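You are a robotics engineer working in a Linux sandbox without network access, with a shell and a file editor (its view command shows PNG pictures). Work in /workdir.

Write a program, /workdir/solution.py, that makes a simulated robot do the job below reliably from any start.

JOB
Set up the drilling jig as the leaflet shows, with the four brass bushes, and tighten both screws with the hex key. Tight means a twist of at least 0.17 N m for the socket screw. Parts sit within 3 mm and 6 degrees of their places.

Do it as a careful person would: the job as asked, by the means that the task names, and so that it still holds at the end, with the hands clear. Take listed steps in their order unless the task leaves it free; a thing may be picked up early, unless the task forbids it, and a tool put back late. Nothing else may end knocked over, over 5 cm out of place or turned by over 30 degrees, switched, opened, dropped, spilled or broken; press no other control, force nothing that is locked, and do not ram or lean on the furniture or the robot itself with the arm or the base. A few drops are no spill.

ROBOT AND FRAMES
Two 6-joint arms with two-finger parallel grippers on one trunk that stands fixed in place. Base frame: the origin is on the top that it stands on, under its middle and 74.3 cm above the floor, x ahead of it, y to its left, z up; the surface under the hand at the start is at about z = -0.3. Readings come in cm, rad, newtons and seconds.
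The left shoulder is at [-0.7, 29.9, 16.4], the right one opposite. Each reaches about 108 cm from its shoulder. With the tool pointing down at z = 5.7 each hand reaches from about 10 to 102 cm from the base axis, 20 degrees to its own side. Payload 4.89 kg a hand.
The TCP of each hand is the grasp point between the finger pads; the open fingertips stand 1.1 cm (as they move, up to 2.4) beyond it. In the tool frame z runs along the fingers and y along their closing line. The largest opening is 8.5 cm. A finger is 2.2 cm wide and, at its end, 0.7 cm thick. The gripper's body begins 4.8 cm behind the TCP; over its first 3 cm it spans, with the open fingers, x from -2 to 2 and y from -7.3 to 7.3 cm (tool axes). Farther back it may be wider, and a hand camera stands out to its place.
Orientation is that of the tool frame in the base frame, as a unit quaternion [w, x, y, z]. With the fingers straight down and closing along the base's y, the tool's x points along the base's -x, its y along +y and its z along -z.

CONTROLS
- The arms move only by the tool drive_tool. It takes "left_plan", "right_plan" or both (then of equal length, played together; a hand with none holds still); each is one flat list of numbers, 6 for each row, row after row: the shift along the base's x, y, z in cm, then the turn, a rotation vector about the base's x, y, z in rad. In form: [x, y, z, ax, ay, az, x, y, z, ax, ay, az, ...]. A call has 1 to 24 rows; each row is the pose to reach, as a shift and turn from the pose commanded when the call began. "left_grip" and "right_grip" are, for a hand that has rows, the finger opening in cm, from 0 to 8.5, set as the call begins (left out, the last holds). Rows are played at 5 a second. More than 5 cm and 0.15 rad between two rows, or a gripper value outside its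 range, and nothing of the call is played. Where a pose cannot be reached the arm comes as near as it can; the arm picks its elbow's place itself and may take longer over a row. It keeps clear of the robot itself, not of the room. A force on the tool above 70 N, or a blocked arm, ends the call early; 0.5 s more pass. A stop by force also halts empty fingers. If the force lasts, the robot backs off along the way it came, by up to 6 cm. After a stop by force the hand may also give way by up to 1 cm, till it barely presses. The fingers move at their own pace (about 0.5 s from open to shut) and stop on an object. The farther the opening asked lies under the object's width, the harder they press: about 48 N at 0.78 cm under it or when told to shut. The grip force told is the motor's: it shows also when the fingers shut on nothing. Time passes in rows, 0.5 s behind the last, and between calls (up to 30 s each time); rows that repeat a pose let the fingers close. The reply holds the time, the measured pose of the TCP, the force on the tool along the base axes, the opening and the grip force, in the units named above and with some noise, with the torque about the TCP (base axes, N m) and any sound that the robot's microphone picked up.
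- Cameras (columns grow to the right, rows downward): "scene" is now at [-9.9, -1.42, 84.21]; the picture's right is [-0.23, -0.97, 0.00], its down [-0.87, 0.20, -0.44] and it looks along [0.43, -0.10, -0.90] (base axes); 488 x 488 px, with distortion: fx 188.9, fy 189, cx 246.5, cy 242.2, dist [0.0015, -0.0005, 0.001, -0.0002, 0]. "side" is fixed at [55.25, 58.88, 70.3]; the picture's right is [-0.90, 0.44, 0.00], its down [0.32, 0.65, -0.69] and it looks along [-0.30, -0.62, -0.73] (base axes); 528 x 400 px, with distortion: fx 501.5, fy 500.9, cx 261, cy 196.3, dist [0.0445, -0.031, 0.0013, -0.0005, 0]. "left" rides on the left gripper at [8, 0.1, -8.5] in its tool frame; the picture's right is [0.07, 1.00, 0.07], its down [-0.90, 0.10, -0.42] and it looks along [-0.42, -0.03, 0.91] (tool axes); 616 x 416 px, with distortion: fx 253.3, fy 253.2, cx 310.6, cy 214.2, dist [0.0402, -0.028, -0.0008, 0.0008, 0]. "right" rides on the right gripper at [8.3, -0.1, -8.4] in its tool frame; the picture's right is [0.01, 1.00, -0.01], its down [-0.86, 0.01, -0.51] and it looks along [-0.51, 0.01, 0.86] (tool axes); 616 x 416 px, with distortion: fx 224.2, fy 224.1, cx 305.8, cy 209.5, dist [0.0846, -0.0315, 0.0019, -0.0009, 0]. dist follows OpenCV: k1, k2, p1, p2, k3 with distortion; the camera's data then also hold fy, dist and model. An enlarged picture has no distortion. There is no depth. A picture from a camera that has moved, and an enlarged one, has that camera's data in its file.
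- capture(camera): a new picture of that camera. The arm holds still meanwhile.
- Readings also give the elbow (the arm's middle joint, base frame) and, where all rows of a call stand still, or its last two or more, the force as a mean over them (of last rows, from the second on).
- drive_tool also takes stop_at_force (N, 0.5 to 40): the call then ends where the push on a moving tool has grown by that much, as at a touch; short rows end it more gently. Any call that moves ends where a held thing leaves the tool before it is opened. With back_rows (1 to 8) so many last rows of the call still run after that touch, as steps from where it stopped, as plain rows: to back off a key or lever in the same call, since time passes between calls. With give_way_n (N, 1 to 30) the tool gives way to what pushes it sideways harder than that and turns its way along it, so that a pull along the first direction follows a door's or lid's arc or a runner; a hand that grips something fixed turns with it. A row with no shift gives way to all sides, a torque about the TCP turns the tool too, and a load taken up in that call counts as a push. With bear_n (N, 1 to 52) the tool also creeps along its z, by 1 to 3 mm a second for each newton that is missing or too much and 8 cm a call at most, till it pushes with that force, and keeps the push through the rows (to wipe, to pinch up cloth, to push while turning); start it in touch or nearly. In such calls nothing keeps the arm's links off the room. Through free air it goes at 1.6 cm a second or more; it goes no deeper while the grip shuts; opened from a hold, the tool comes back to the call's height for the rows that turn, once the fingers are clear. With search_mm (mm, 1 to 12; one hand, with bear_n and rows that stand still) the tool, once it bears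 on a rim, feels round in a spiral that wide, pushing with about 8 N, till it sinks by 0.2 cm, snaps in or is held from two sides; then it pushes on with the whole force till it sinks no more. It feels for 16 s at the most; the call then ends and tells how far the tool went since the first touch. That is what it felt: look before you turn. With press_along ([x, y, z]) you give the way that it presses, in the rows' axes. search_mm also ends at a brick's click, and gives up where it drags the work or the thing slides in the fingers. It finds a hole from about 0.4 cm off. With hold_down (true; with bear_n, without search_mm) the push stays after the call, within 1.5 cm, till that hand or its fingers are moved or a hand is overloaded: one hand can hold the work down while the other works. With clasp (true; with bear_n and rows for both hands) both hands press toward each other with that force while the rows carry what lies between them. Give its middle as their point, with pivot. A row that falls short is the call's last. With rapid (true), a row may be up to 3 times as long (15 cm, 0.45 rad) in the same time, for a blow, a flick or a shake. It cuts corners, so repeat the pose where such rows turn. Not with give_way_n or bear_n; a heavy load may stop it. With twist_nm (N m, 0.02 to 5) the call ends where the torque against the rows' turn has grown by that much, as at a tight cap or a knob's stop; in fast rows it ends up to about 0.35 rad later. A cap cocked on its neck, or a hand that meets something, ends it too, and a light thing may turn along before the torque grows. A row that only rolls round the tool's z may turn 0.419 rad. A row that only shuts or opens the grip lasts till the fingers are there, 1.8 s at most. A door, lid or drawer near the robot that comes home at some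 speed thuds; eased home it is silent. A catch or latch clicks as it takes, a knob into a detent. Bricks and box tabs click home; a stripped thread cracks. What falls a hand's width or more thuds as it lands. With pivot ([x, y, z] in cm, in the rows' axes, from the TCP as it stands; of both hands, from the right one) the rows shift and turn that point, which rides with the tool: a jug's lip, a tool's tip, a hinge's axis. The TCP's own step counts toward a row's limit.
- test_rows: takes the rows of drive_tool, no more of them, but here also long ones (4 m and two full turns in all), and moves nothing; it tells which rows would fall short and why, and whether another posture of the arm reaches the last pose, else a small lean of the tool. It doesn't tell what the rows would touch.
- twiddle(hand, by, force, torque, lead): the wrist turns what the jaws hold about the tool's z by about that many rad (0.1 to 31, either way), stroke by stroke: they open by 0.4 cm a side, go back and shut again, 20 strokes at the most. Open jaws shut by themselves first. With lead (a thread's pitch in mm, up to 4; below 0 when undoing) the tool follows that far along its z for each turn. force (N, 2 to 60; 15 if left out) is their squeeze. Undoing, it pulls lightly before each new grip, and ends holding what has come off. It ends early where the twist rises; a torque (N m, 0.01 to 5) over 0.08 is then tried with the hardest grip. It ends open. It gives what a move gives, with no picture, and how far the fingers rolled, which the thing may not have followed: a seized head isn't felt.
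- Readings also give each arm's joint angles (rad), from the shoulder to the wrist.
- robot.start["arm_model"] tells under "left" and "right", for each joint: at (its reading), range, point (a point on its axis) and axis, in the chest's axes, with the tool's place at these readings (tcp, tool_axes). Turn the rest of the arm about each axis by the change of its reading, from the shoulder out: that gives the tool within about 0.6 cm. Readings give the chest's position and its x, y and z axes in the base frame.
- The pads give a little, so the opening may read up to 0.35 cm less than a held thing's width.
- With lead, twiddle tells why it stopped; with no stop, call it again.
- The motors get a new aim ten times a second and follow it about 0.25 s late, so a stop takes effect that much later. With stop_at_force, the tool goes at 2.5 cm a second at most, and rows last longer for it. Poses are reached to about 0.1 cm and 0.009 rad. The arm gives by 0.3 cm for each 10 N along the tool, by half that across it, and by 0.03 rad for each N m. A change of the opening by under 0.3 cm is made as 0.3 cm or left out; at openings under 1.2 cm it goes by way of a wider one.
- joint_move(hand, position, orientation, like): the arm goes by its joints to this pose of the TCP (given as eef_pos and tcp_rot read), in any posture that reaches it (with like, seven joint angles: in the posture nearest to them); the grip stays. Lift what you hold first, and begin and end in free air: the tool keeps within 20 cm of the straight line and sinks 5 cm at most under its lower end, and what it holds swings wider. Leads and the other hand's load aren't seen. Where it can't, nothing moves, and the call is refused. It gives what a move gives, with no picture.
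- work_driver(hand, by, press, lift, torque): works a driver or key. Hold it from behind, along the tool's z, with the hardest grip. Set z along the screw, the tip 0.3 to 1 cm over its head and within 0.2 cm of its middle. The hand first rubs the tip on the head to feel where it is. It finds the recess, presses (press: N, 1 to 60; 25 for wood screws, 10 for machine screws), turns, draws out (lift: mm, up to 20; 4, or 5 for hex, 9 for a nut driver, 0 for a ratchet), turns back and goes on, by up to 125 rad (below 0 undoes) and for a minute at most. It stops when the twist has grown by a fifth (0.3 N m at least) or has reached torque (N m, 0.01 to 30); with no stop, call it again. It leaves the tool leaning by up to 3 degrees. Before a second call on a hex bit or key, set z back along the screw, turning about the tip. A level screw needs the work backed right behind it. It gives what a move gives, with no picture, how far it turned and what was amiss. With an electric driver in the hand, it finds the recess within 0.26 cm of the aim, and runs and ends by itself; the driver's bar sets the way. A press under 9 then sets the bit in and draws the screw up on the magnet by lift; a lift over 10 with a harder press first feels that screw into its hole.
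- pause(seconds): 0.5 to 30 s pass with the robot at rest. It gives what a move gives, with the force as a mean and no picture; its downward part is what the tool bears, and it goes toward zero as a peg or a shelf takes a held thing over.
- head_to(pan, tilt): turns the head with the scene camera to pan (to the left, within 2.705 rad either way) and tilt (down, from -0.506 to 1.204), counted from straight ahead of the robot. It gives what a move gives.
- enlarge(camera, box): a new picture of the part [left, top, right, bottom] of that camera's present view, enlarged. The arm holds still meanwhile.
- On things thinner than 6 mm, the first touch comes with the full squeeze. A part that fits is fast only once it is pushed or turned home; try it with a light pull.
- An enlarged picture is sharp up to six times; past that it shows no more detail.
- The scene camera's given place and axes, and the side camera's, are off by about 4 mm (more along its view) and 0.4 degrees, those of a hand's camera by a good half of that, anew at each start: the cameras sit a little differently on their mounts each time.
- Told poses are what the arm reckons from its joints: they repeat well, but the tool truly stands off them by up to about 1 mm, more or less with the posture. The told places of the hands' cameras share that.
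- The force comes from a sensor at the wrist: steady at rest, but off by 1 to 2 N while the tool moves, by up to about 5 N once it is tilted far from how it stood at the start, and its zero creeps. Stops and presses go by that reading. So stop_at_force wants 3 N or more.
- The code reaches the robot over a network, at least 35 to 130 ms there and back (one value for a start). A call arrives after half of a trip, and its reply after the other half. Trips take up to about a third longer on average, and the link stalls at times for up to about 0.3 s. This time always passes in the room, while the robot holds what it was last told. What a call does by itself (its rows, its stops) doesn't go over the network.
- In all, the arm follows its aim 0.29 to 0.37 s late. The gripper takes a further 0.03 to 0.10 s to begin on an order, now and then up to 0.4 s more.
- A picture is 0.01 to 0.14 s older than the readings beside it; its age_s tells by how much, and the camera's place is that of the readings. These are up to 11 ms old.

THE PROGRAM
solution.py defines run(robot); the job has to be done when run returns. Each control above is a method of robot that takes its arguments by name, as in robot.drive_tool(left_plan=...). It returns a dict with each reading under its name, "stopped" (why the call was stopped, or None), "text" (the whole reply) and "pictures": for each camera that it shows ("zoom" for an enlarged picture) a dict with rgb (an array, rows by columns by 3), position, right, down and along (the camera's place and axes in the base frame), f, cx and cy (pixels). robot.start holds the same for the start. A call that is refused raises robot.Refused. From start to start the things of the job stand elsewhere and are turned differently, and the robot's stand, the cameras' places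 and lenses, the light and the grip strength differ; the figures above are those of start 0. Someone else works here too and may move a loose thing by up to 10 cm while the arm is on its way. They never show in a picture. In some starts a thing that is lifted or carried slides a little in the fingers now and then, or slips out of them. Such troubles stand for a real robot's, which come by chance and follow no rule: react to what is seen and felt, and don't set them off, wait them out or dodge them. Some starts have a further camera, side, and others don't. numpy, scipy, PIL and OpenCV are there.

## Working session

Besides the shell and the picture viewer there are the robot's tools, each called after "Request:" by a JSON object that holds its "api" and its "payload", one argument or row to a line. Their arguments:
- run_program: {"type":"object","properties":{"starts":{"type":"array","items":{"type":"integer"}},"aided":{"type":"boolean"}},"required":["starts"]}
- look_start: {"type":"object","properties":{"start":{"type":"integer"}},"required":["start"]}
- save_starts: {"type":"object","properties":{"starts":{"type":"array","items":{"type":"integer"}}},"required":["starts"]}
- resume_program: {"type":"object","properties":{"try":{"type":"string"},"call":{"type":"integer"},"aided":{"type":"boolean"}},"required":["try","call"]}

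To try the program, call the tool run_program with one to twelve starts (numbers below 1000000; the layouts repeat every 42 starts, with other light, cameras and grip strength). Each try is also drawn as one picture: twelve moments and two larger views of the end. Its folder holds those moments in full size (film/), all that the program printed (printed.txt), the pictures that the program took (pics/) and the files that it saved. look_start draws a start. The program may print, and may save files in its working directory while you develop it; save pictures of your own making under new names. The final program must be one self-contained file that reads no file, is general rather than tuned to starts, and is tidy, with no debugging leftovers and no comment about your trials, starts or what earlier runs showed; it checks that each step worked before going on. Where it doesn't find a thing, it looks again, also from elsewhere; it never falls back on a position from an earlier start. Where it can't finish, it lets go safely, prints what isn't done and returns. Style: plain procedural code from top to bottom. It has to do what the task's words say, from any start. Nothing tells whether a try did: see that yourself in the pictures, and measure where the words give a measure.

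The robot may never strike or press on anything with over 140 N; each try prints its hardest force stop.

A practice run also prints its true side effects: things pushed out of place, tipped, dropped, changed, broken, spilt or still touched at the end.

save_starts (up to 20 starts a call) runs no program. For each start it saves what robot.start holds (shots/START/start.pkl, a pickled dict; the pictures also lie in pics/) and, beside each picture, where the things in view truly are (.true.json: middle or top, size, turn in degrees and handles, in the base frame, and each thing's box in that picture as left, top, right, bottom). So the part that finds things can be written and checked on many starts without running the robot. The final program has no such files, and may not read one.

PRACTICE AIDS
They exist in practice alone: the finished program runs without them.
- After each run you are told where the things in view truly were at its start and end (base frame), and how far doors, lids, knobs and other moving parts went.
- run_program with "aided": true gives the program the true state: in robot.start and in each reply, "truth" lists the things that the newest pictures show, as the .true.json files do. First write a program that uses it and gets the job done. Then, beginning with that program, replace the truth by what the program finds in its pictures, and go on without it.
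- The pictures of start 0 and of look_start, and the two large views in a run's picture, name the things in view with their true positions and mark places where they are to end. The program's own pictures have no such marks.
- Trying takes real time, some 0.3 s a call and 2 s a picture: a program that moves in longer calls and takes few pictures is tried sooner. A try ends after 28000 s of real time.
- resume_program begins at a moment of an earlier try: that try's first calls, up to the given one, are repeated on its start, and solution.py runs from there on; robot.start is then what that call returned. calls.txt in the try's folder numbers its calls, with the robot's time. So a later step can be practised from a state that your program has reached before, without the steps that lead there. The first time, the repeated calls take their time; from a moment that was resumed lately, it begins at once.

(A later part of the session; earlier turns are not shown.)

```bash
cd /workdir && cat src/i_handling.py src/z_run.py
```

```text
# ---------------------------------------------------------------- picking and placing

def inspect(world, arm, thing):
    """Looks at a thing and its neighbours from where the hand is, and corrects their poses."""
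    near = [other for other in loose_things(world) if other.kind != "screw" and norm(other.T[:3, 3] - thing.T[:3, 3]) < 20]
    refresh(world, hand_view(world, arm), near)
    if thing in world.things:
        view, screens = hand_view(world, arm, thing.T[:3, 3], extent(thing) + 1), solids_around(world, thing)
        play = [0.3, 0.3, 0.05, 0, 0, 0 if thing.kind == "bush" and thing.seat else 0.1]
        found = max((fit(thing, [view], play, screens, reach=reach) for reach in (0.15, 0.3, 0.5)), key=merit)
        if thing.kind == "key" and thing.seat:
            found = find_in_seat(world, "key", view, thing.seat, [thing])
        if thing.kind != "screw" and not thing.seat:
            leaning = fit_freely(found, view, screens)
            found = leaning if merit(leaning) > merit(found) + 0.1 else found
        log("    inspect", brief(found), "%.2f" % evidence(found, view))
        if found.seen < 0.25:
            return
        if evidence(found, view) > -0.05 * (thing.kind == "screw"):
            thing.T = found.T
            return
        forget(world, thing)
    raise Trouble(f"the {thing.kind} is not where it was seen")


def sight_key(world, arm):
    """Swings the held key's model about its handle till it ends where the dark shaft does, seen against three backgrounds."""
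    scale, camera_side = arm.held.scale, np.sign(arm.grip[0, 1])
    hinge = pose(4.5 * scale * UP)
    grips = [arm.grip @ hinge @ pose(turn=camera_side * swing * X) @ inv(hinge) for swing in np.linspace(-0.2, 0.2, 201)]
    tips = np.array([apply(grip, [scale * np.array([x, 0.3 * camera_side, -5.6]) for x in (-0.55, 0, 0.55)]) for grip in grips])
    ends, start = [], arm.T
    for aside in (1.3, -1.3, 0):
        shift_to(world, arm, start @ pose(aside * Y))
        view = hand_view(world, arm, apply(arm.T, tips[100, 1]), 3)
        left, shaft, right = sample(view.tone, project(view.lens, view.T, apply(arm.T, tips))).mean(2).T
        rise = np.roll(shaft, -3) - np.roll(shaft, 3)
        end = np.argmax(np.cumsum(np.clip(np.minimum(left, right) - shaft - 0.1, -0.1, 0.1)) + 3 * rise)
        ends.append(end if 20 < end < 195 and rise[end] > 0.06 else 100)
    log("   sight", ends)
    arm.grip = grips[sorted(ends)[1]]
    arm.held.T = arm.T @ arm.grip


def measure_grip(world, arm, view=None):
    """Sees how the thing lies in the fingers. For the slender screw and key, one camera shows little more than a slide."""
    thing = arm.held
    if arm.opening < 0.3:
        raise Trouble(f"the {thing.kind} is not in the fingers")
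    view = view or hand_view(world, arm, thing.T[:3, 3], extent(thing))
    frame = arm.T @ pose((fingertip(arm.opening) - 0.5) * UP)
    if thing.kind == "key":
        rolls = (0, np.pi / 6, -np.pi / 6) if arm.opening < 1 else [0]
        play, guesses = [0, 0.02, 0.2, 0.005, 0, 0], [thing.T @ spin(roll) for roll in rolls]
    elif thing.kind == "screw":
        x, _, z = apply(inv(frame), view.eye)
        frame, play, guesses = frame @ pose(turn=np.arctan(x / z) * Y), [0.06, 0.05, 0, 0.01, 0.003, 0.01], [thing.T]
    else:
        swings = [frame @ pose(turn=swing * Y) @ inv(frame) for swing in (0, 0.12, -0.12, 0.25, -0.25)]
        play, guesses = [0.1, 0.05, 0.1, 0.01, 0.05, 0.01], swings @ thing.T
    best = None
    for T, slide in itertools.product(guesses, (0, 0.35, 0.7, 1.05, -0.35) + (1.5, 2.0) * (thing.kind == "key")):
        found = fit(new_thing(thing.kind, raised(T, -slide), thing.scale), [view], play, solids_around(world, thing), frame, reach=0.25)
        if not best or found.match > best.match + 0.04 + 0.1 * abs(slide):
            best = found
        if best.match > (0.65 if thing.kind == "screw" else 0.82):
            break
    if best.match < (0.3 if thing.kind == "screw" else 0.5):
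        raise Trouble(f"the {thing.kind} lies badly in the fingers")
    thing.T, arm.grip = best.T, inv(arm.T) @ best.T
    return best


def release(world, arm):
    arm.held = None
    set_fingers(world, arm, arm.opening + 0.65)
    shift_to(world, arm, backed(arm.T))


def pick(world, thing, seat):
    """Takes a thing so that it can be brought to a seat, and tells which arm holds it."""
    for _ in range(4):
        plan = choose_grasp(world, thing, seat)
        if not plan:
            raise Trouble(f"there is no way to grasp the {thing.kind}")
        arm = plan.arm
        make_ready(world, arm)
        set_fingers(world, arm, plan.opening)
        travel(world, arm, joints_for(arm.hand, backed(thing.T @ inv(plan.held)))[0])
        inspect(world, arm, thing)
        tool = thing.T @ inv(plan.held)
        off = step_between(arm.T, backed(tool))
        if norm(off[:3]) < 2 and norm(off[3:]) < 0.3 and pose_costs(world, arm, thing, tool[None], plan.opening, 0)[0] < plan.cost + 0.5:
            break
    else:
        raise Trouble(f"the {thing.kind} does not lie still")
    world.misses.append(tool[:3, 3])
    shift_to(world, arm, backed(tool, 0.45))
    arrived = feel_to(world, arm, tool, 6, 0.3)
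    if norm(arm.T[:3, 3] - tool[:3, 3]) > 0.35:
        raise Trouble(f"the fingers met something beside the {thing.kind}")
    if arrived and thing.kind == "screw":
        feel_to(world, arm, raised(tool, -0.35), 4, 0.08)
        log("    deeper", arm.T[2, 3] - tool[2, 3])
    set_fingers(world, arm, 0)
    if abs(arm.opening - plan.width + 0.1) > 0.3:
        set_fingers(world, arm, plan.opening)
        forget(world, thing)
        raise Trouble(f"the fingers missed the {thing.kind}")
    rise = thing.seat.depth if thing.seat else 0
    arm.held, arm.grip, thing.seat = thing, inv(arm.T) @ thing.T, None
    if not feel_to(world, arm, raised(arm.aim, rise + 4), 40):
        raise Trouble(f"the {thing.kind} did not come up")
    try:
        measure_grip(world, arm)
    except Trouble:
        feel_to(world, arm, tool, 5, 0.25)
        forget(world, thing)
        release(world, arm)
        raise
    world.misses.clear()
    return arm


def aligned(thing, seat):
    """The pose in the seat that is nearest to how a thing is turned now."""
    poses = seatings(thing.kind, seat)
    T = poses[np.argmax((poses[:, :3, :3] * thing.T[:3, :3]).sum((1, 2)))]
    return T @ spin(step_between(T, thing.T)[5]) if seat.any_turn else T


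def carry_to(world, arm, seat):
    """Brings the held thing well above a seat, and gives the tool's pose for setting it in."""
    cost, tool = best_seating(world, arm, arm.held, arm.grip, arm.opening, seat)
    if np.isinf(cost):
        raise Trouble(f"the {arm.held.kind} can't be brought to its place as it is held")
    if norm(step_between(arm.T, tool)[[0, 1, 3, 4, 5]]) > 0.6:
        travel(world, arm, joints_for(arm.hand, raised(tool, seat.depth + 4))[0])
    return tool


def line_up(world, arm, seat):
    """Brings the held thing just above a seat, seeing both in one picture."""
    thing, support = arm.held, seat.support
    carry_to(world, arm, seat)
    measure_grip(world, arm)
    if support in loose_things(world):
        refresh(world, hand_view(world, arm), [support])
        if support not in world.things:
            raise Trouble(f"the {support.kind} is not where it was seen")
        carry_to(world, arm, seat)
    if thing.kind == "key":
        sight_key(world, arm)
    for gap in (1.5, 0.4, 0.4, 0.4):
        shift_to(world, arm, raised(aligned(thing, seat), seat.depth + gap) @ inv(arm.grip))
        view = hand_view(world, arm, seat_pose(seat)[:3, 3] + seat.depth * UP, extent(thing) + 1)
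        measure_grip(world, arm, view)
        found = fit(support, [view], [0.15, 0.15, 0.08, 0, 0, 0.01], solids_around(world, support), reach=0.3)
        if found.match < 0.4:
            raise Trouble(f"the {support.kind} is not where it was seen")
        move_thing(world, support, found.T)
        off = step_between(thing.T, aligned(thing, seat))
        log("   off", off * [1, 1, 1, 57, 57, 57], brief(found))
        if gap < 1 and norm(off[:2]) < 0.12 and norm(off[3:]) < 0.025:
            break
    shift_to(world, arm, raised(aligned(thing, seat), seat.depth + 0.3) @ inv(arm.grip))


def lower(world, arm, seat):
    """Slides the held thing down into its seat, feeling for the way in where it catches; tells whether it is down."""
    thing, bottom = arm.held, seat_pose(seat)[2, 3]
    feel_to(world, arm, raised(aligned(thing, seat), -0.4) @ inv(arm.grip), 6, 0.2)
    for _ in range(1 if thing.kind == "screw" else 3):
        gap = thing.T[2, 3] - bottom
        log("   gap", gap)
        if gap < 0.2:
            break
        drive(world, arm, [arm.aim] * 5, bear_n=12, search_mm=3, press_along=[0, 0, -1])
        feel_to(world, arm, raised(arm.T, min(bottom - 0.4 - thing.T[2, 3], 0)), 10, 0.2)
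        if thing.T[2, 3] - bottom > gap - 0.15:
            break
    log("   gap end", thing.T[2, 3] - bottom)
    return thing.T[2, 3] - bottom < 0.3


def confirm(world, arm, thing, seat):
    """Looks whether a thing sits in its seat."""
    view = hand_view(world, arm, seat_pose(seat)[:3, 3], extent(thing) + 2)
    found = find_in_seat(world, thing.kind, view, seat, [thing])
    off = step_between(seat_pose(seat), found.T)
    log("   confirm", brief(found), off)
    unmistakable = thing.kind != "screw" and merit(found) > 0.78
    if abs(off[2]) > 0.25 or not (unmistakable or evidence(found, view) > 0):
        forget(world, thing)
        raise Trouble(f"the {thing.kind} is not seen in its place")
    thing.T, thing.seat = found.T, seat


def put(world, arm, seat):
    """Sets the held thing into a seat or down on the table, and lets go."""
    thing = arm.held
    if seat.support.kind == "table":
        feel_to(world, arm, raised(carry_to(world, arm, letting_go(thing, seat)), -1.3), 5, 0.25)
        release(world, arm)
        return examine(world, thing)
    for _ in range(1 if thing.kind == "screw" else 3):
        line_up(world, arm, letting_go(thing, seat))
        if lower(world, arm, letting_go(thing, seat)):
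            release(world, arm)
            return confirm(world, arm, thing, seat)
        feel_to(world, arm, raised(arm.T, seat_pose(seat)[2, 3] + seat.depth + 3 - thing.T[2, 3]), 40)
    raise Trouble(f"the {thing.kind} does not go in")


def fetch(world, thing, seat):
    """Picks a thing up; if it lies awkwardly, it is first put somewhere better, by stages if need be."""
    plan = choose_grasp(world, thing, seat)
    if not plan or plan.total > AWKWARD:
        examine(world, thing)
        plan = choose_grasp(world, thing, seat)
    for stage in range(4):
        if plan and (plan.total < AWKWARD or stage):
            break
        spot = better_place(world, thing, seat, plan.total - 1.5 if plan else np.inf)
        if not spot:
            break
        put(world, pick(world, thing, spot), spot)
        plan = choose_grasp(world, thing, seat)
    return pick(world, thing, seat)


# ---------------------------------------------------------------- the job

# In N m. The job asks for 0.17; the margin covers the wrist sensor's error.
WORKING_TWIST, SURE_TWIST = 0.3, 0.28


def take_stock(world, holder):
    """Sees what the holder's seats have in them; a seat that can't be seen is taken to hold some other bush."""
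    arm = look_at(world, holder, 24)
    refresh(world, hand_view(world, arm), [holder])
    if holder not in world.things:
        raise Trouble("the holder is not where it was seen")
    view = hand_view(world, arm, holder.T[:3, 3] + 2 * UP, 11)
    refresh(world, view, [holder])
    world.things = [thing for thing in world.things if thing.kind != "other bush"]
    for kind in ("key", "bush"):
        for seat in seats_on(holder, kind):
            found = find_in_seat(world, kind, view, seat)
            log("   stock", brief(found))
            if occupant(world, seat):
                continue
            if merit(found) > 0.45 and right_colour(found, view):
                world.things.append(found)
            elif kind == "bush" and (found.match > 0.45 or found.seen < 0.4):
                world.things.append(seated("other bush", seat))


def spare_things(world, kind):
    return [thing for thing in world.things if thing.kind == kind and (kind == "key" or not thing.seat or thing.seat.support.kind == "holder")]


def locate(world, kind):
    """A thing of this kind that has not been built in yet, or else the one that a search turns up."""
    if kind in world.last_seen:
        with contextlib.suppress(Trouble):
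            return add_thing(world, search_by_hand(world, kind, 5))
    for _ in range(2 * (kind in ("bush", "key"))):
        if not spare_things(world, kind):
            take_stock(world, locate(world, "holder"))
    for thing in sorted(spare_things(world, kind), key=lambda thing: bool(thing.seat)):
        return examine(world, thing) if kind == "screw" else thing
    return add_thing(world, search_by_hand(world, kind, 14))


def free_hand(world):
    """Leaves the working hand empty and in free air; what it still holds goes back to its stand or on the table."""
    arm = world.arms[0]
    drive(world, arm, [arm.T])
    if arm.held and arm.opening < 0.3:
        forget(world, arm.held)
        arm.held = None
    if arm.T[2, 3] < 25 and clearance(world, arm, arm.q[None], tool_balls(arm))[0] < 1.5:
        if not feel_to(world, arm, raised(arm.T, 5) if arm.held else backed(arm.T), 25) and arm.held:
            forget(world, arm.held)
            release(world, arm)
    if arm.held:
        spots = free_stands(world, arm.held) + table_seats(world, arm.held, range(len(RESTS[arm.held.kind])))
        put(world, arm, next((s for s in spots if best_seating(world, arm, arm.held, arm.grip, arm.opening, s)[0] < 5), spots[0]))


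def persist(world, step, *arguments):
    """Repeats a step of the job till it works."""
    for attempt in range(12):
        try:
            if attempt:
                free_hand(world)
            return step(world, *arguments)
        except (Trouble, world.robot.Refused) as trouble:
            last = str(trouble)
            log("TROUBLE", last)
    raise Trouble(last)


def install(world, kind, seat):
    while not occupant(world, seat):
        arm = world.arms[0]
        if arm.held:
            put(world, arm, seat)
        else:
            thing = locate(world, kind)
            if thing in spare_things(world, kind) and not occupant(world, seat):
                fetch(world, thing, seat)
    return occupant(world, seat)


def held_straight(arm):
    """Tells whether the key still lies along the tool's axis and deep enough between the pads."""
    tip, handle = apply(arm.grip, np.outer((-5.6, 4.5), arm.held.scale * UP))
    return max(norm(tip[:2]), norm(handle[:2])) < 0.6 and handle[2] < fingertip(arm.opening) - 0.8


def takes_twist(world, arm, idle):
    """Turns the key on in small steps till the resting wrist feels the twist that is asked for; tells whether it did."""
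    for _ in range(25):
        drive(world, arm, [arm.aim @ spin(0.025)] * 2)
        if arm.twist - idle > SURE_TWIST:
            log("   twist", arm.twist, idle, _)
            return True
    return False


def draw_out(world, arm, idle):
    """Takes the twist off the key and lifts it out of the screw."""
    for _ in range(6):
        if abs(arm.twist - idle) > 0.05:
            drive(world, arm, [arm.aim @ spin(-0.06 * np.sign(arm.twist - idle))] * 2)
        if feel_to(world, arm, arm.aim @ pose(-1.5 * UP), 20, 0.2):
            return
        drive(world, arm, [arm.aim] * 5, give_way_n=2)
    raise Trouble("the key did not come out of the screw")


def stroke(world, arm, middle, idle):
    """Sets the key into the screw, turns it by a third of a turn and draws it out; tells whether the screw is tight."""
    axis = pose(apply(middle @ arm.grip, -5.6 * arm.held.scale * UP))
    poses = [axis @ spin(angle) @ inv(axis) @ middle for angle in np.linspace(np.pi / 3, -np.pi / 3, 49)]
    shift_to(world, arm, poses[0])
    feel_to(world, arm, raised(poses[0], -1.6), 4, 0.1)
    tight = False
    for part in (poses[1:25], poses[25:]):
        if drive(world, arm, [raised(T, arm.aim[2, 3] - T[2, 3]) for T in part], bear_n=6, twist_nm=0.15)["stopped"]:
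            tight = takes_twist(world, arm, idle)
            break
    draw_out(world, arm, idle)
    return tight


def tighten(world, seat):
    """Turns a screw till it takes the twist. Where the driver routine misses the socket, plain strokes get a turn."""
    missed = False
    for _ in range(10):
        arm = world.arms[0] if world.arms[0].held else fetch(world, locate(world, "key"), seat)
        line_up(world, arm, seat)
        if not held_straight(arm):
            raise Trouble("the key lies askew in the fingers")
        middle, idle = arm.aim, arm.twist
        log("   tip", apply(arm.grip, -5.6 * world.scale * UP), middle[:3, 3], idle)
        if missed:
            missed, tight = False, any(stroke(world, arm, middle, idle) for _ in range(6))
        else:
            why = str(read(world, world.robot.work_driver(hand=arm.hand, by=40, press=10, lift=5, torque=WORKING_TWIST))["stopped"])
            arm.aim = arm.T
            missed, tight = "recess" in why, "twist" in why and takes_twist(world, arm, idle)
            draw_out(world, arm, idle)
        if tight:
            return shift_to(world, arm, raised(arm.T, 2))
    raise Trouble("the screw does not come tight")


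def check_over(world, plate):
    """Looks at the parts that nothing holds down, and tells whether all of them are still in their places."""
    parts = [occupant(world, seat) for seat in seats_on(world.jig, "stop") + seats_on(plate, "bush")]
    for part in filter(None, parts):
        arm = look_at(world, part, 16)
        with contextlib.suppress(Trouble):
            confirm(world, arm, part, part.seat)
    return all(part in world.things for part in parts)


def get_bearings(world):
    world.arms.sort(key=lambda arm: abs(norm(world.jig.T[:3, 3] - SHOULDER * MIRROR[arm.hand]) - 50))
    make_ready(world, world.arms[0])
    locate(world, "bush")


def put_key_back(world):
    install(world, "key", *seats_on(locate(world, "holder"), "key"))


def new_world(robot):
    arms = [SimpleNamespace(hand=hand, lens=robot.start["pictures"][hand], mount=np.eye(4), calibrated=False, held=None, trail=[])
            for hand in HANDS]
    world = SimpleNamespace(robot=robot, arms=arms, things=[], room=[], floor=-0.4, scale=1.0, last_seen={}, misses=[],
                            random=np.random.default_rng(0))
    read(world, robot.start)
    for arm in arms:
        arm.aim, arm.camera = arm.T, inv(arm.T) @ camera_pose(arm.lens)
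    return world


def run(robot):
    world = new_world(robot)
    to_do = ["fence", "stop", "plate", "screws", "tightening", "key back in its holder", "bushes"]
    try:
        survey(world)
        persist(world, get_bearings)
        for kind in ("fence", "stop"):
            persist(world, install, kind, *seats_on(world.jig, kind))
            to_do.remove(kind)
        plate = persist(world, install, "plate", *seats_on(world.jig, "plate"))
        to_do.remove("plate")
        for seat in seats_on(plate, "screw"):
            persist(world, install, "screw", seat)
        to_do.remove("screws")
        for seat in seats_on(plate, "key"):
            persist(world, tighten, seat)
        to_do.remove("tightening")
        persist(world, put_key_back)
        to_do.remove("key back in its holder")
        for _ in range(4):
            persist(world, install, "stop", *seats_on(world.jig, "stop"))
            for seat in seats_on(plate, "bush"):
                persist(world, install, "bush", seat)
            if persist(world, check_over, plate):
                break
        else:
            raise Trouble("a bush or the stop is not seen in its place")
        print("The jig is set up and both screws are tight.")
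    except (Trouble, robot.Refused) as trouble:
        print(f"Not done: {', '.join(to_do)} ({trouble}).")
    try:
        persist(world, free_hand)
        persist(world, park, *world.arms)
    except Trouble as trouble:
        print(f"The arms are not folded away ({trouble}).")
```

```bash
cd /workdir && cat src/e_finding.py && sed -n 1,122p src/b_shapes.py
```

```text
# ---------------------------------------------------------------- finding things in pictures

# How a thing can lie on a flat top, the usual way first: the height of its middle, and its turn.
RESTS = {"jig": [(JIG_TOP, 0 * X)], "holder": [(2.0, 0 * X)], "leaflet": [(0.0, 0 * X)], "plate": [(0.6, 0 * X)],
         "fence": [(0.7, 0 * X), (1.6, np.pi / 2 * X)], "stop": [(0.8, 0 * X), (1.1, np.pi / 2 * Y)],
         "screw": [(0.51, 1.47 * Y)], "key": [(0.65, 1.5 * X), (5.6, np.pi * X), (2.15, 1.24 * Y)],
         "bush": [(0.8, np.pi / 2 * Y), (1.15, 0 * X), (1.15, np.pi * Y)]}
CERTAIN = 0.2
TABLE_BACK = -7


def merit(thing):
    return thing.match * min(2.5 * thing.seen, thing.seen + 0.5, 1)


def blueness(view, points):
    tone = sample(view.tone, project(view.lens, view.T, points))
    return tone[..., 2] - tone[..., 0]


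def stands_out(screw, view):
    """A seated screw is a grey head with plain blue plate all round it; a loose one is greyer than the table on both sides."""
    if screw.seat:
        ring = np.array([apply(spin(a), X) for a in np.arange(36) * np.pi / 18])
        head, plate = (apply(screw.T, screw.scale * (radius * ring + height * UP)) for radius, height in ((0.47, 2.1), (1.3, 1.0)))
        plate = plate[in_sight(view, plate + 0.4 * UP, screw.screens) & in_sight(view, plate, solids_of(screw), 0.15)]
        if len(plate) < 8:
            return False
        bluer = np.sort(blueness(view, plate)) - np.median(blueness(view, head))
        return np.median(bluer) > 0.12 and bluer[1] > 0.3 * np.median(bluer)
    across = np.outer([-0.9, -0.2, -0.1, 0, 0.1, 0.2, 0.9], unit(np.cross(screw.T[:3, 2], screw.T[:3, 3] - view.eye)))
    spine = thing_balls(screw)[:, :3]
    spine = spine[~hidden(spine, view.eye, BASE_PLATES) | (np.arange(len(spine)) == 0)]
    grey = blueness(view, spine[:, None] + across)
    greyer = np.median(grey[:, 1:-1].mean(1, keepdims=True) - grey[:, [0, -1]], 0) > 0.03
    return greyer.any() and all(greyer | hidden(spine.mean(0) + across[[0, -1]], view.eye, screw.screens, 0.4))


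def threaded(screw, view):
    """Tells whether the brightness along the shank ripples at the pitch of the thread."""
    facing, along = unit(apply(inv(screw.T), view.eye) * (1, 1, 0)), np.arange(-1.8, 1.2, 0.02)
    lines = np.array([0.38 * apply(spin(a), facing) for a in np.arcsin(np.linspace(-1, 1, 13))])[:, None] + np.outer(along, UP)
    light = sample(view.rgb.mean(2, dtype="f4"), project(view.lens, view.T, apply(screw.T, screw.scale * lines)))
    shown = ~hidden(apply(screw.T, screw.scale * lines[6, 3:-3]), view.eye, BASE_PLATES)
    ripple = np.tanh((2 * light[:, 3:-3] - light[:, 6:] - light[:, :-6]) / 10) * shown
    waves = np.exp(2j * np.pi * np.outer(along[3:-3], np.linspace(0.975, 1.025, 5) / THREAD_PITCH))
    share = 2 * np.abs(ripple @ waves) ** 2 / np.sqrt(len(shown) * shown.sum() + 1) / ((ripple ** 2).sum(1, keepdims=True) + 1)
    return share.mean(0).max() > 0.12


def right_colour(thing, view):
    if thing.kind == "screw":
        return stands_out(thing, view)
    inside = thing_balls(thing)
    inside = inside[inside[:, 3] == inside[0, 3], :3]
    points = np.vstack([inside + 0.55 * side + 0.6 * UP for side in (X, -X, Y, -Y)])
    shown = in_sight(view, points, grow=0.5)
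    red, green, blue = np.median(sample(view.tone, project(view.lens, view.T, points[shown | ~shown.any()])), 0)
    glares = max(red, green) > np.log(225)
    return {"plate": blue - red > 0.12, "stop": red - green > 0.22, "fence": abs(red - blue) < 0.35,
            "key": green - blue > 0.35, "bush": glares or (red - blue > 0.38 and green - blue > 0.21)}.get(thing.kind, True)


def evidence(thing, view):
    """How well a picture bears a thing out: above 0 it is credible, above CERTAIN beyond doubt."""
    coloured = right_colour(thing, view)
    if thing.kind == "screw" and not thing.seat:
        model = new_thing("screw", pose(-thing.T[:3, 3] * (1, 1, 0)) @ thing.T, thing.scale)
        blob = likely_blobs(model, view, thing.T[:3, 3], (0, 0), thing.screens, 1, [0])[0][0]
        return (merit(thing) + blob + 0.2 * coloured + 0.4 * threaded(thing, view) - 0.75) / 2
    return merit(thing) - {"screw": 0.4, "key": 0.45, "bush": 0.55, "holder": 0.55}.get(thing.kind, 0.6) - (not coloured)


def credible(things, view, least=0.0):
    """The things that a picture bears out, the likeliest first."""
    rated = [(evidence(thing, view), thing) for thing in things if thing.T[0, 3] > TABLE_BACK]
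    return [thing for rate, thing in sorted(rated, key=lambda pair: -pair[0] - 0.15 * bool(pair[1].seat)) if rate > least]


def reversed_thing(thing):
    return new_thing(thing.kind, stepped(thing.T, np.r_[0 * UP, np.pi * UP]), thing.scale)


def matches(model, view, centre, half, screens, count=4, size_play=0.0, yaws=None):
    """The poses at which a resting model fits a picture, the best first."""
    shape = SHAPES[model.kind]
    if yaws is None:
        yaws = np.arange(0, 2 * np.pi, min(2 * shape.step / max(solid.half.max() for solid in shape.solids), 0.2))
    found = [fit(new_thing(model.kind, T, model.scale), [view], [0.5, 0.5, 0.05, 0, 0, 0.08], screens, reach=1.5 * shape.step, size_play=size_play)
             for T in likely_places(model, view, centre, half, screens, count, yaws)]
    return sorted(found, key=merit, reverse=True)


def resting(kind, scale, level, way=0):
    height, turn = RESTS[kind][way]
    return new_thing(kind, pose((level + height * scale) * UP, turn), scale)


def apart(things, spacing):
    """Keeps, of things that lie closer together than the spacing, only the first."""
    kept = []
    for thing in things:
        if all(norm(thing.T[:3, 3] - other.T[:3, 3]) > spacing for other in kept):
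            kept.append(thing)
    return kept


def seated(kind, seat):
    thing = new_thing(kind, seat_pose(seat), seat.support.scale)
    thing.seat = seat
    return thing


def fit_freely(thing, view, screens):
    """Fits a thing that may lean on something."""
    for reach in (0.9, 0.4):
        thing = fit(thing, [view], [0.5, 0.5, 0.8, 0.15, 0.15, 0.1], screens, reach=reach)
    return thing


def find_on_table(world, kind, view, centre, half, spare=(), least=0.0):
    """Things of this kind that lie on the table as usual within the given part of a picture, the likeliest first."""
    model, screens = resting(kind, world.scale, world.floor), solids_around(world, *spare) + world.room * (kind == "screw")
    found = matches(model, view, centre, half, screens, (8 if kind == "holder" else 4) * (2 if max(half) > 30 else 1))
    if kind == "screw":
        blobs = [new_thing(kind, T, world.scale) for _, T in likely_blobs(model, view, centre, half, screens, 8, np.arange(32) * np.pi / 16)]
        found += [fit(guess, [view], [0.3, 0.3, 0.05, 0, 0, 0.08], screens, reach=0.25) for guess in blobs + list(map(reversed_thing, blobs))]
    found = credible(found, view, least)
    if kind == "holder":
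        found.sort(key=lambda holder: not right_colour(seated("key", *seats_on(holder, "key")), view))
    return apart(found, 2.5)


def find_in_seat(world, kind, view, seat, spare=()):
    """Fits a thing that is taken to sit in a seat; the key may lean in its hole and be turned."""
    guess, screens = seated(kind, seat), solids_around(world, *spare)
    if kind == "key":
        found = max((fit(new_thing(kind, guess.T @ spin(turn), guess.scale), [view], [0.04, 0.04, 0.04, 0.04, 0.04, 0.08], screens,
                         guess.T @ pose(-3.8 * UP), reach) for turn in np.arange(-6, 6) * np.pi / 12 for reach in (0.4, 0.9)), key=merit)
    else:
        found = fit(guess, [view], [0.12, 0.12, 0.08, 0, 0, 0 if kind in ROUND else 0.01], screens, reach=0.25)
    found.seat = seat
    return found


def find(world, kind, view, centre, half, spare=()):
    """Things of this kind in part of a picture, however they lie and on whatever, the likeliest first."""
    found = find_on_table(world, kind, view, centre, half, spare)
    if kind != "holder" and not (found and evidence(found[0], view) > CERTAIN):
        screens = solids_around(world, *spare)
        near = [t for t in world.things if t.kind in ("jig", "holder", "plate") and t not in spare and norm(t.T[:3, 3] - centre) < max(half) + 14]
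        tops = [(world.floor, centre, half)] + [(t.T[2, 3] + solids_of(t)[0].half[2], t.T[:3, 3], (11, 11)) for t in near]
        for (level, middle, size), way in itertools.product(tops, range(len(RESTS[kind]))):
            guesses = matches(resting(kind, world.scale, level, way), view, middle, size, screens, 10 if kind == "bush" else 4)
            feet = np.array([(*guess.T[:2, 3], level) for guess in guesses])
            borne = (level == world.floor) | (np.abs(np.min([distance(solid, feet) for solid in screens], 0)) < 0.2)
            found += list(itertools.compress(guesses, borne))
            if kind != "screw":
                found += [thing for thing in (fit_freely(guess, view, screens) for guess in guesses[:2]) if merit(thing) > merit(guesses[0]) + 0.1]
        found += [find_in_seat(world, kind, view, seat, spare) for t in near for seat in seats_on(t, kind) if occupant(world, seat) in (None, *spare)]
    known = [thing.T[:3, 3] for thing in world.things if thing.kind.endswith(kind) and thing not in spare]
    return apart(credible([thing for thing in found if all(norm(thing.T[:3, 3] - place) > 2 for place in known)], view), 2.5)


def table_edge(world, views, heading):
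    """A wall along the clearest straight change of colour, looking from the jig in the given direction."""
    best = 0, None
    for turn in np.arange(-0.2, 0.21, 0.02):
        frame = world.jig.T @ pose(-JIG_TOP * UP, (heading + turn) * UP)
        grid = apply(frame, grid_over((55, 0), (32, 45), 0.5)[:, ::4])
        jumps, counts = 0, 20
        for view in views:
            tone = sample(view.tone, project(view.lens, view.T, grid))
            seen = in_sight(view, grid.reshape(-1, 3), solids_around(world), 2).reshape(grid.shape[:2]) & (grid[..., 0] > -5)
            seen = seen[3:] & seen[:-3]
            jumps = jumps + (np.clip(tone[3:] - tone[:-3], -0.15, 0.15) * seen[..., None]).sum(1)
            counts = counts + seen.sum(1)
        score = norm(jumps - 0.7 * jumps.mean(1, keepdims=True), axis=1) / counts
        spans = apply(inv(frame), grid[:-3, 0])[:, 0] + 0.75
        score[spans < apply(inv(frame), [item.T[:3, 3] for item in world.things + FEET])[:, 0].max() + 4] = 0
        if score.max() >= best[0]:
            best = score.max(), frame @ pose((spans[score.argmax()] + 50) * X)
    return Solid(best[1], np.array([50, 300, 300]), False, 0.0)


def clutter(world, view):
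    """Boxes round whatever else stands on the table."""
    grid = grid_over((30, world.jig.T[1, 3]), (32, 110), 0.5)
    slope = np.hypot(*(norm(s, axis=2) for s in view.slopes))
    points = grid.reshape(-1, 3)
    open_table = in_sight(view, points, solids_around(world) + BASE_PLATES, 2) & (np.min([distance(s, points) for s in world.room], 0) > 3)
    marks = (sample(slope, project(view.lens, view.T, grid)) > 0.11) & open_table.reshape(grid.shape[:2])
    marks = cv2.morphologyEx(marks.astype("u1"), cv2.MORPH_CLOSE, np.ones((9, 9)))
    boxes = []
    for contour in cv2.findContours(marks, cv2.RETR_EXTERNAL, cv2.CHAIN_APPROX_SIMPLE)[0]:
        (j, i), (width, length), angle = cv2.minAreaRect(contour)
        if cv2.contourArea(contour) > 200:
            boxes.append(box(grid[0, 0] + (i / 2, j / 2, 0), (length / 2 + 1, width / 2 + 1, 24), -np.radians(angle) * UP))
    return boxes


# ---------------------------------------------------------------- the things, at their nominal size

# holes: (x, y, z, width) of each rim. turns: how often the look repeats in one turn about the thing's z.
# step: the grain of a search for it. bulk: further solids that are in the way but are not looked for.
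Shape = namedtuple("Shape", "solids holes turns step bulk", defaults=[[]])

# Where a thing belongs: its place in the frame of the support, how far it slides down to get there, and
# whether it may sit there turned any way.
Seat = namedtuple("Seat", "support place depth any_turn")

PIN_X, SCREW_X, PIN_Y, JIG_TOP = 6.6, 2.2, 4.22, 0.9
STOP_X, STOP_Y = -8.0, -3.27
PLATE_PIN_Y = 1.2
PLATE_SEATS = [(x, -1.7) for x in (-2.95, 2.95, -5.65, 5.65)]
HOLDER_SEATS = [(x, y) for y in (-5.5, -0.5) for x in (-6, -2, 2, 6)]
KEY_SEAT = (-3.0, 6.0)
THREAD_PITCH = 0.125
ROW = [(-PIN_X, 0.87), (-SCREW_X, 0.91), (SCREW_X, 0.91), (PIN_X, 0.87)]
SHAPES = {
    "jig": Shape([box((0, 0, 0), (22, 13.4, 2 * JIG_TOP))]
                 + [peg(x, PIN_Y, JIG_TOP, JIG_TOP + 3.0, 0.8) for x in (-PIN_X, PIN_X)]
                 + [peg(STOP_X, STOP_Y + y, JIG_TOP, JIG_TOP + 1.4, 0.6) for y in (-1.5, 1.5)],
                 [(x, PIN_Y, JIG_TOP, 0.92) for x in (-SCREW_X, SCREW_X)], 1, 0.4, [box((0, 0, -0.45), (25.6, 2.4, 0.9))]),
    "fence": Shape([box((0, 0, 0), (20, 3.2, 1.4))], [(x, 0, z, d) for x, d in ROW for z in (-0.7, 0.7)], 2, 0.3),
    "stop": Shape([box((0, 0, 0), (2.2, 5.6, 1.6))], [(0, y, z, 0.73) for y in (-1.5, 1.5) for z in (-0.8, 0.8)], 2, 0.25),
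    "plate": Shape([box((0, 0, 0), (15.6, 5.6, 1.2))],
                   [(x, PLATE_PIN_Y, 0.6, d) for x, d in ROW] + [(x, y, 0.6, 1.08) for x, y in PLATE_SEATS], 1, 0.3),
    "screw": Shape([peg(0, 0, 1.3, 2.0, 1.29), peg(0, 0, -1.95, 1.3, 0.78)], [(0, 0, -2.1, 0.52), (0, 0, 2.1, 0.72), (0, 0, 2.1, 1.14)], 1, 0.15),
    "bush": Shape([peg(0, 0, -0.05, 1.03, 1.6), peg(0, 0, -1.05, -0.05, 1.0)], [(0, 0, 1.15, 1.4), (0, 0, 1.15, 0.5), (0, 0, -1.15, 0.4)], 1, 0.15),
    "key": Shape([box((0, 0, 4.5), (7.2, 1.98, 2.2), rounding=0.45), peg(0, 0, 2.2, 3.6, 1.2), peg(0, 0, -5.6, 2.2, 0.69)], [], 2, 0.25),
    "holder": Shape([box((0, 0, 0), (16, 16, 4))], [(x, y, 2, 1.0) for x, y in HOLDER_SEATS] + [(*KEY_SEAT, 2, 0.87)], 1, 0.4),
    "leaflet": Shape([box((0, -2.2, 12.8), (40, 0.1, 28.3), (-0.49, 0, 0))], [], 1, 0.8,
                     [box((0, -2.2, 12.8), (41.6, 1.2, 30), (-0.49, 0, 0)), box((0, 6, 9), (41.6, 7, 18)), box((0, 0, 0), (41, 19, 0.2))]),
}
SHAPES["other bush"] = SHAPES["bush"]
ROUND = ("screw", "bush")

# For a kind of thing and a kind of support: the places, and their depth.
SEATS = {
    ("fence", "jig"): ([(0, PIN_Y, JIG_TOP + 0.7)], 3.0),
    ("stop", "jig"): ([(STOP_X, STOP_Y, JIG_TOP + 0.8)], 1.4),
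    ("plate", "jig"): ([(0, PIN_Y - PLATE_PIN_Y, JIG_TOP + 2.0)], 1.6),
    ("screw", "plate"): ([(x, PLATE_PIN_Y, -0.3) for x in (-SCREW_X, SCREW_X)], 3.0),
    ("bush", "plate"): ([(x, y, 0.65) for x, y in PLATE_SEATS], 1.1),
    ("bush", "holder"): ([(x, y, 2.05) for x, y in HOLDER_SEATS], 1.1),
    ("key", "holder"): ([(*KEY_SEAT, 4.0)], 3.6),
    ("key", "plate"): ([(x, PLATE_PIN_Y, 6.9) for x in (-SCREW_X, SCREW_X)], 0.6),
}


def new_thing(kind, T, scale):
    return SimpleNamespace(identity=object(), kind=kind, T=T, scale=scale, seat=None)


def solids_of(thing):
    out = []
    for solid in SHAPES[thing.kind].solids + SHAPES[thing.kind].bulk:
        T = solid.T.copy()
        T[:3, 3] *= thing.scale
        out.append(solid._replace(T=thing.T @ T, half=solid.half * thing.scale, pad=solid.pad * thing.scale))
    return out


def solids_around(world, *spare):
    return [solid for thing in world.things if thing not in spare for solid in solids_of(thing)]


def seats_on(support, kind):
    places, depth = SEATS.get((kind, support.kind), ([], 0))
    return [Seat(support, place, depth, kind in ROUND or support.kind == "plate") for place in places]


def occupant(world, seat):
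    return next((thing for thing in world.things if thing.seat == seat), None)


def seat_pose(seat):
    return seat.support.T @ pose(seat.support.scale * np.array(seat.place))


def outline(thing, eye, spacing):
    """Points and directions, in the thing's own frame at nominal size, along the edges that the eye sees."""
    shape = SHAPES[thing.kind]
    eye = apply(inv(thing.T), eye) / thing.scale
    points, directions = [], []

    def edge(a, b):
        count = int(np.clip(norm(b - a) / spacing, 2, 40))
        points.append(np.linspace(a, b, count + 2)[1:-1])
        directions.append(np.tile(unit(b - a), (count, 1)))

    def rim(centre, radius):
        a = np.linspace(0, 2 * np.pi, int(np.clip(2 * np.pi * radius / spacing, 12, 32)), endpoint=False)
        ring = np.c_[np.cos(a), np.sin(a), 0 * a]
        points.append(centre + radius * ring)
        directions.append(np.cross(UP, ring))

    for solid in shape.solids:
        centre, half = solid.T[:3, 3], solid.half
        if solid.round:
            rim(centre - half * UP, half[0])
            rim(centre + half * UP, half[0])
            to_eye = (eye - centre) * [1, 1, 0]
            sine = min(half[0] / max(norm(to_eye), 1e-6), 1)
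            for side in (-1, 1):
                out = half[0] * (sine * unit(to_eye) + side * np.sqrt(1 - sine ** 2) * np.cross(UP, unit(to_eye)))
                edge(centre + out - half * UP, centre + out + half * UP)
        else:
            for axis, a, b in itertools.product(range(3), (-1, 1), (-1, 1)):
                corners = np.roll([[-1, a, b], [1, a, b]], axis, 1)
                grazed = unit(np.cross(np.eye(3)[axis], apply(inv(solid.T), eye) - corners[0] * (half + 0.7 * solid.pad)))
                grazed *= np.sign(grazed @ corners[0])
                if not solid.pad or (grazed * corners[0]).min() > -1e-6:
                    edge(*apply(solid.T, corners * half + solid.pad * grazed))
    for *centre, width in shape.holes:
        rim(np.array(centre), width / 2)
    points, directions = np.vstack(points), np.vstack(directions)
    keep = ~hidden(points, eye, shape.solids, -0.004)
    keep &= norm(np.cross(directions, unit(points - eye)), axis=1) > 0.3
    return points[keep], directions[keep]
```

```bash
cd /workdir && cat src/c_vision.py | sed -n 1,140p; cat dev.py ed.py exp/e23.py exp/e25.py
```

```text
# ---------------------------------------------------------------- pictures

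def camera_pose(picture):
    T = pose(picture["position"])
    T[:3, :3] = Rotation.from_matrix(np.c_[picture["right"], picture["down"], picture["along"]]).as_matrix()
    return T


def new_view(picture, correction=np.eye(4), screens=()):
    """A picture with its camera's pose, its colour gradients and the parts of the robot that may hide things."""
    T = camera_pose(picture) @ correction
    tone = cv2.GaussianBlur(np.log(picture["rgb"].astype("f4") + 40), (0, 0), 0.9)
    slopes = [cv2.Sobel(tone, -1, *order, scale=1 / 8) for order in ((1, 0), (0, 1))]
    grain = float(np.median(norm(slopes[0], axis=2)))
    return SimpleNamespace(lens=picture, rgb=picture["rgb"], tone=tone, slopes=slopes, faint=0.004 + 2 * grain,
                           T=T, eye=T[:3, 3], screens=list(screens))


def project(lens, T, points):
    p = (np.asarray(points, float) - T[:3, 3]) @ T[:3, :3]
    depth = np.maximum(p[..., 2], 1e-3)
    x, y = p[..., 0] / depth, p[..., 1] / depth
    k1, k2, p1, p2, _ = lens.get("dist", np.zeros(5))
    r = np.minimum(x * x + y * y, 3)
    gain = 1 + k1 * r + k2 * r * r
    u = lens["cx"] + lens["f"] * (x * gain + 2 * p1 * x * y + p2 * (r + 2 * x * x))
    v = lens["cy"] + lens.get("fy", lens["f"]) * (y * gain + p1 * (r + 2 * y * y) + 2 * p2 * x * y)
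    return np.clip(np.stack([u, v], -1), -1e4, 1e4)


def sample(image, pixels):
    flat = pixels.reshape(-1, pixels.shape[-2], 2).astype("f4")
    return cv2.remap(image, flat, None, cv2.INTER_LINEAR, borderMode=cv2.BORDER_REPLICATE).reshape(pixels.shape[:-1] + image.shape[2:])


def in_frame(lens, pixels):
    return np.all((pixels > 3) & (pixels < np.array(lens["rgb"].shape[1::-1]) - 4), -1)


def in_sight(view, points, screens=(), grow=0.0):
    return in_frame(view.lens, project(view.lens, view.T, points)) & ~hidden(points, view.eye, view.screens + list(screens), grow)


def pixel_size(view, point):
    return max((point - view.eye) @ view.T[:3, 2], 5) / view.lens["f"]


def nearest_edges(view, pixels, normals, reach):
    """For each pixel, how far along its normal the likeliest edge lies, and how clear it is (0 to 1)."""
    offsets = np.arange(-np.ceil(reach) - 1, np.ceil(reach) + 1.1, 0.5)
    along = pixels[:, None] + offsets[:, None] * normals[:, None]
    gx, gy = (sample(slope, along) for slope in view.slopes)
    nx, ny = normals[:, 0, None, None], normals[:, 1, None, None]
    across, askew = norm(gx * nx + gy * ny, axis=2), norm(gx * ny - gy * nx, axis=2)
    middle, before, after = across[:, 2:-2], across[:, :-4], across[:, 4:]
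    peak = (middle >= across[:, 1:-3]) & (middle >= across[:, 3:-1]) & (middle > view.faint) & (middle > 1.3 * askew[:, 2:-2])
    strength = peak * middle / (middle + 2 * view.faint)
    best = np.arange(len(pixels)), np.argmax(strength * np.exp(-0.7 * (offsets[2:-2] / reach) ** 2), 1)
    bend = np.maximum(2 * middle[best] - before[best] - after[best], 1e-6)
    return offsets[2:-2][best[1]] + np.clip((after[best] - before[best]) / (2 * bend), -0.5, 0.5), strength[best]


def fit(thing, views, play, screens=(), frame=None, reach=0.35, size_play=0.0, mount_play=0.0):
    """Moves a model till its edges lie on those of the pictures.

    play: the expected error of the pose, as three shifts and three turns in frame (default: base axes at
    the thing). The result also tells the share of its edges that were found, and, with mount_play, the
    correction for the camera's mount.
    """
    frame = pose(thing.T[:3, 3]) if frame is None else frame
    local = inv(frame) @ thing.T
    spread = np.r_[play, size_play, mount_play * np.array([0.25, 0.25, 0.4, 0.005, 0.005, 0.005])]
    free = np.flatnonzero(spread)
    x = np.zeros(13)

    def state(x):
        d = x * spread
        return frame @ pose(d[:3], d[3:6]) @ local, thing.scale * (1 + d[6]), pose(d[7:10], d[10:])

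    def pixels(x, view, points):
        T, scale, mount = state(x)
        return project(view.lens, view.T @ mount, apply(T, points * scale))

    found = new_thing(thing.kind, thing.T, thing.scale)
    found.match, found.seen, found.mount, found.screens = 0.0, 0.0, np.eye(4), screens
    for share in (1, 1, 0.6, 0.35, 0.2, 0.1, 0.1):
        slopes, errors, weights, widths, total = [], [], [], [], 0
        for view in views:
            size = pixel_size(view, found.T[:3, 3])
            points, directions = outline(found, view.eye, max(3 * size, 0.08))
            total += len(points)
            keep = in_sight(view, apply(found.T, points * found.scale), screens)
            if keep.sum() < 8:
                continue
            points, directions = points[keep], directions[keep]
            at = pixels(x, view, points)
            normals = unit(pixels(x, view, points + 0.01 * directions) - at)[:, ::-1] * [1, -1]
            width = max(share * reach / size, 2.5)
            offsets, strength = nearest_edges(view, at, normals, width)
            slopes.append(np.stack([((pixels(x + 0.01 * np.eye(13)[k], view, points) - at) * normals).sum(1) * 100 for k in free], 1))
            errors.append(offsets)
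            weights.append(strength)
            widths.append(np.full(len(at), width))
        if not slopes:
            return found
        J, error, weight, width = np.vstack(slopes), *map(np.concatenate, (errors, weights, widths))
        change = np.zeros(len(free))
        for softness in (1, 0.5, 0.3, 0.3):
            w = weight / (1 + ((error - J @ change) / (softness * width)) ** 2) ** 2 / width
            change = np.linalg.solve(J.T @ (w[:, None] * J) + np.eye(len(free)), J.T @ (w * error) - x[free])
        x[free] += change
        found.T, found.scale, found.mount = state(x)
    found.match = float(np.mean((weight > 0) & (np.abs(error - J @ change) < 1.3)))
    found.seen = len(error) / total
    return found


def grid_over(centre, half, step):
    xs, ys = (np.arange(c - h, c + h, step) for c, h in zip(centre, half))
    return np.stack(np.meshgrid(xs, ys, 0.0, indexing="ij"), -1)[:, :, 0]


def likely_places(model, view, centre, half, screens, count, yaws):
    """Slides and turns a model that rests at the origin over part of the table; gives the poses that fit best."""
    step = SHAPES[model.kind].step
    points, directions = outline(model, 500 * UP, 2.5 * step)
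    points, directions = apply(model.T, points * model.scale), directions @ model.T[:3, :3].T
    border = int(norm(points[:, :2], axis=1).max() / step) + 2
    grid = grid_over(centre, np.add(half, border * step), step)
    blur = max(0.4 * step / pixel_size(view, centre), 0.3)
    gx, gy = (cv2.GaussianBlur(slope, (0, 0), blur) * np.hypot(1, blur) for slope in view.slopes)
    field = np.dstack([(gy * gy - gx * gx).sum(2), -2 * (gx * gy).sum(2)]).astype("f4")

    @functools.cache
    def level(height):
        coarse = grid[2::5, 2::5] + height * UP
        visible = in_sight(view, coarse.reshape(-1, 3), screens, 0.3).reshape(coarse.shape[:2])
        pixels = project(view.lens, view.T, grid + height * UP)
        rays = ((pixels - [view.lens["cx"], view.lens["cy"]]) @ [1, 1j] / view.lens["f"]).astype("c8")
        edges = sample(field, pixels).view("c8")[..., 0] + 1e-9


# ======== development wrapper (not part of the final program)
import pickle, time, traceback
np.set_printoptions(suppress=True,precision=2,linewidth=220)
G=globals(); NPIC=[0]; CALLS=[0]; W=[None]
def brief(a):
    if isinstance(a,SimpleNamespace):
        if hasattr(a,'kind'): return f"<{a.kind} {a.T[:3,3]} yaw {np.degrees(np.arctan2(a.T[1,0],a.T[0,0])):.1f} tilt {np.degrees(np.arccos(np.clip(a.T[2,2],-1,1))):.1f}"+(f" m{a.match:.2f} s{a.seen:.2f}" if hasattr(a,'match') else '')+">"
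        return f'plan({a.arm.hand} {a.cost:.2f} {a.total:.2f} zin{a.held[2,:3]})' if hasattr(a,'total') else getattr(a,'hand','')
    if isinstance(a,Seat): return f"seat({a.support.kind},{seat_pose(a)[:3,3]})"
    if isinstance(a,(list,tuple)): return '['+' '.join(brief(x) for x in a[:4])+']'
    if isinstance(a,np.ndarray): return f"{a[:3,3]}z{a[:3,2]}" if a.shape==(4,4) else str(a) if a.size<8 else 'arr'
    if isinstance(a,float): return f'{a:.2f}'
    return '' if isinstance(a,dict) else str(a)[:40]
def log(*a): print(f'[{CALLS[0]}]',*a,file=open('log.txt','a'))
def traced(name):
    if name not in G: return
    f=G[name]
    def g(*a,**k):
        try: r=f(*a,**k)
        except Trouble as e: log(name,*[brief(x) for x in a],'TROUBLE',str(e)[:200]); raise
        log(name,*[brief(x) for x in a],'->',brief(r)); return r
    g.__name__=name; G[name]=g
class Spy:
    def __init__(s,r): s.r=r; s.start=r.start; s.Refused=r.Refused; s.truth=[]
    def __getattr__(s,n):
        def f(**k):
            r=getattr(s.r,n)(**k); CALLS[0]+=1
            if r.get('pictures'): NPIC[0]+=1; s.truth=r.get('truth',[])
            extra={a:b for a,b in r.items() if a not in s.start and 'stopped in' not in a and 'allow a turn' not in a and 'mean force' not in a}
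            if n in('work_driver','twiddle') or (n=='drive_tool' and (r['stopped'] or 'bear_n' in k)):
                h=k.get('hand') or ('left' if 'left_plan' in k else 'right')
                log('  *',n,{a:b for a,b in k.items() if 'plan' not in a},'t',r['t'],(r['stopped'] or '').split('; the commanded')[0].replace('the force on the tool changed by as much as was asked','touch'),extra,r[h+'_eef_pos'],'F',r[h+'_contact_force'],'M',r[h+'_torque'],r[h+'_opening'])
            return r
        return f
def overlay(view,things,name):
    im=view.rgb.copy()
    for t in things:
        p,_=outline(t,view.eye,.1)
        for u in project(view.lens,view.T,apply(t.T,p*t.scale)): cv2.circle(im,(int(round(u[0])),int(round(u[1]))),0,(0,255,0),-1)
    cv2.imwrite(f'v{CALLS[0]:03d}_{name}.png',im[...,::-1])
def save_world(world,name):
    d=dict(vars(world)); d['robot']=None; o=d.get('overview')
    if o: d['overview']=SimpleNamespace(**{k:v for k,v in vars(o).items() if k not in('tone','slopes')})
    P=pickle.Pickler(open(name+'.pkl','wb')); P.dispatch_table={Solid:lambda s:(SimpleNamespace,(),s._asdict()),Seat:lambda s:(SimpleNamespace,(),s._asdict())}; P.dump(SimpleNamespace(**d))
def load_world(robot,path):
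    w=pickle.load(open(path,'rb')); w.robot=robot; read(w,robot.start)
    for t in w.things: t.seat=t.seat and Seat(**vars(t.seat))
    w.room=[Solid(**vars(s)) for s in w.room]
    for a in w.arms: a.aim=a.T; a.trail=getattr(a,'trail',[])
    return w
_hv=hand_view
def hand_view(world,arm,*a,**k):
    v=_hv(world,arm,*a,**k)
    pickle.dump(dict(lens=v.lens,mount=arm.mount,arm={k:getattr(arm,k) for k in('hand','T','opening')},things=[(t.kind,t.T,t.scale,t is arm.held) for t in world.things],floor=world.floor,truth=world.robot.truth),open(f'v{CALLS[0]:03d}.pkl','wb'))
    return v
_cg=choose_grasp
def choose_grasp(*a):
    r=_cg(*a)
    if traceback.extract_stack()[-2].name=='pick': log('  grasp',brief(a[1]),brief(r))
    return r
for n in 'find examine search_by_hand forget pick measure_grip put tighten install better_place free_hand'.split(): traced(n)
_run=run; _persist=persist
def persist(world,step,*a):
    save_world(world,f'w{CALLS[0]}'); log('==',step.__name__,*[x for x in a if isinstance(x,str)]); return _persist(world,step,*a)
def run2(robot): _run(Spy(robot))
def run(robot):
    try: run2(robot)
    except Exception: log(traceback.format_exc()); print("CRASH")
def resume(robot):
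    best=None
    import glob
    for p in glob.glob('/workdir/runs/*/w*.pkl'):
        if p.split('/')[-2][:3] not in RUNS: continue
        w=pickle.load(open(p,'rb'))
        d=sum(norm(a.T[:3,3]-robot.start[a.hand+'_eef_pos']) for a in w.arms)
        if not best or d<best[0]: best=d,p
    CALLS[0]=int(best[1].split('/w')[-1][:-4]); log('resume',best)
    return load_world(robot,best[1])
def sub(p,*pairs):
    p=[f for f in __import__('glob').glob('/workdir/src/'+p+'*')+['/workdir/'+p]][0]
    s=open(p).read()
    for a,b in zip(pairs[::2],pairs[1::2]):
        assert s.count(a)==1,(p,a,s.count(a))
        s=s.replace(a,b)
    open(p,'w').write(s)
def redef(name,new):
    import glob,re
    for p in glob.glob('/workdir/src/*.py'):
        s=open(p).read(); m=re.search(r'^def '+name+r'\(.*?(\n\n\n|\Z)',s,re.S|re.M)
        if m: open(p,'w').write(s[:m.start()]+(new.strip('\n')+('\n\n\n' if m.group(1) else '\n') if new else '')+s[m.end():]); return
    raise KeyError(name)
RUNS=['040']
def run2(robot):
    robot=Spy(robot); world=resume(robot)
    plate=[t for t in world.things if t.kind=='plate'][0]
    for seat in seats_on(plate, "key"):
        tighten(world, seat)
    persist(world, put_key_back)

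_follow=follow; DROP={}; RNG=[None]; KINDS=[['key'],['bush']]
def follow(world,arm,poses):
    if RNG[0] is None:
        RNG[0]=r=np.random.default_rng(int(abs(world.robot.start['pictures']['left']['f']*1000)))
        for ks in KINDS:
            k=str(r.choice(ks)); DROP[k]=int(r.integers({'key':2,'bush':4,'screw':2}.get(k,1)))
        log('DROPS',DROP)
    k=arm.held and arm.held.kind
    if k in DROP and len(poses)>6 and traceback.extract_stack()[-2].name=='travel':
        DROP[k]-=1
        if DROP[k]<0:
            del DROP[k]; n=int(RNG[0].integers(1,len(poses))); _follow(world,arm,poses[:n])
            log('TROUBLE FORCED',brief(arm.held))
            set_fingers(world,arm,arm.opening+1); set_fingers(world,arm,0); set_fingers(world,arm,0); raise Trouble('dropped')
    _follow(world,arm,poses)
```

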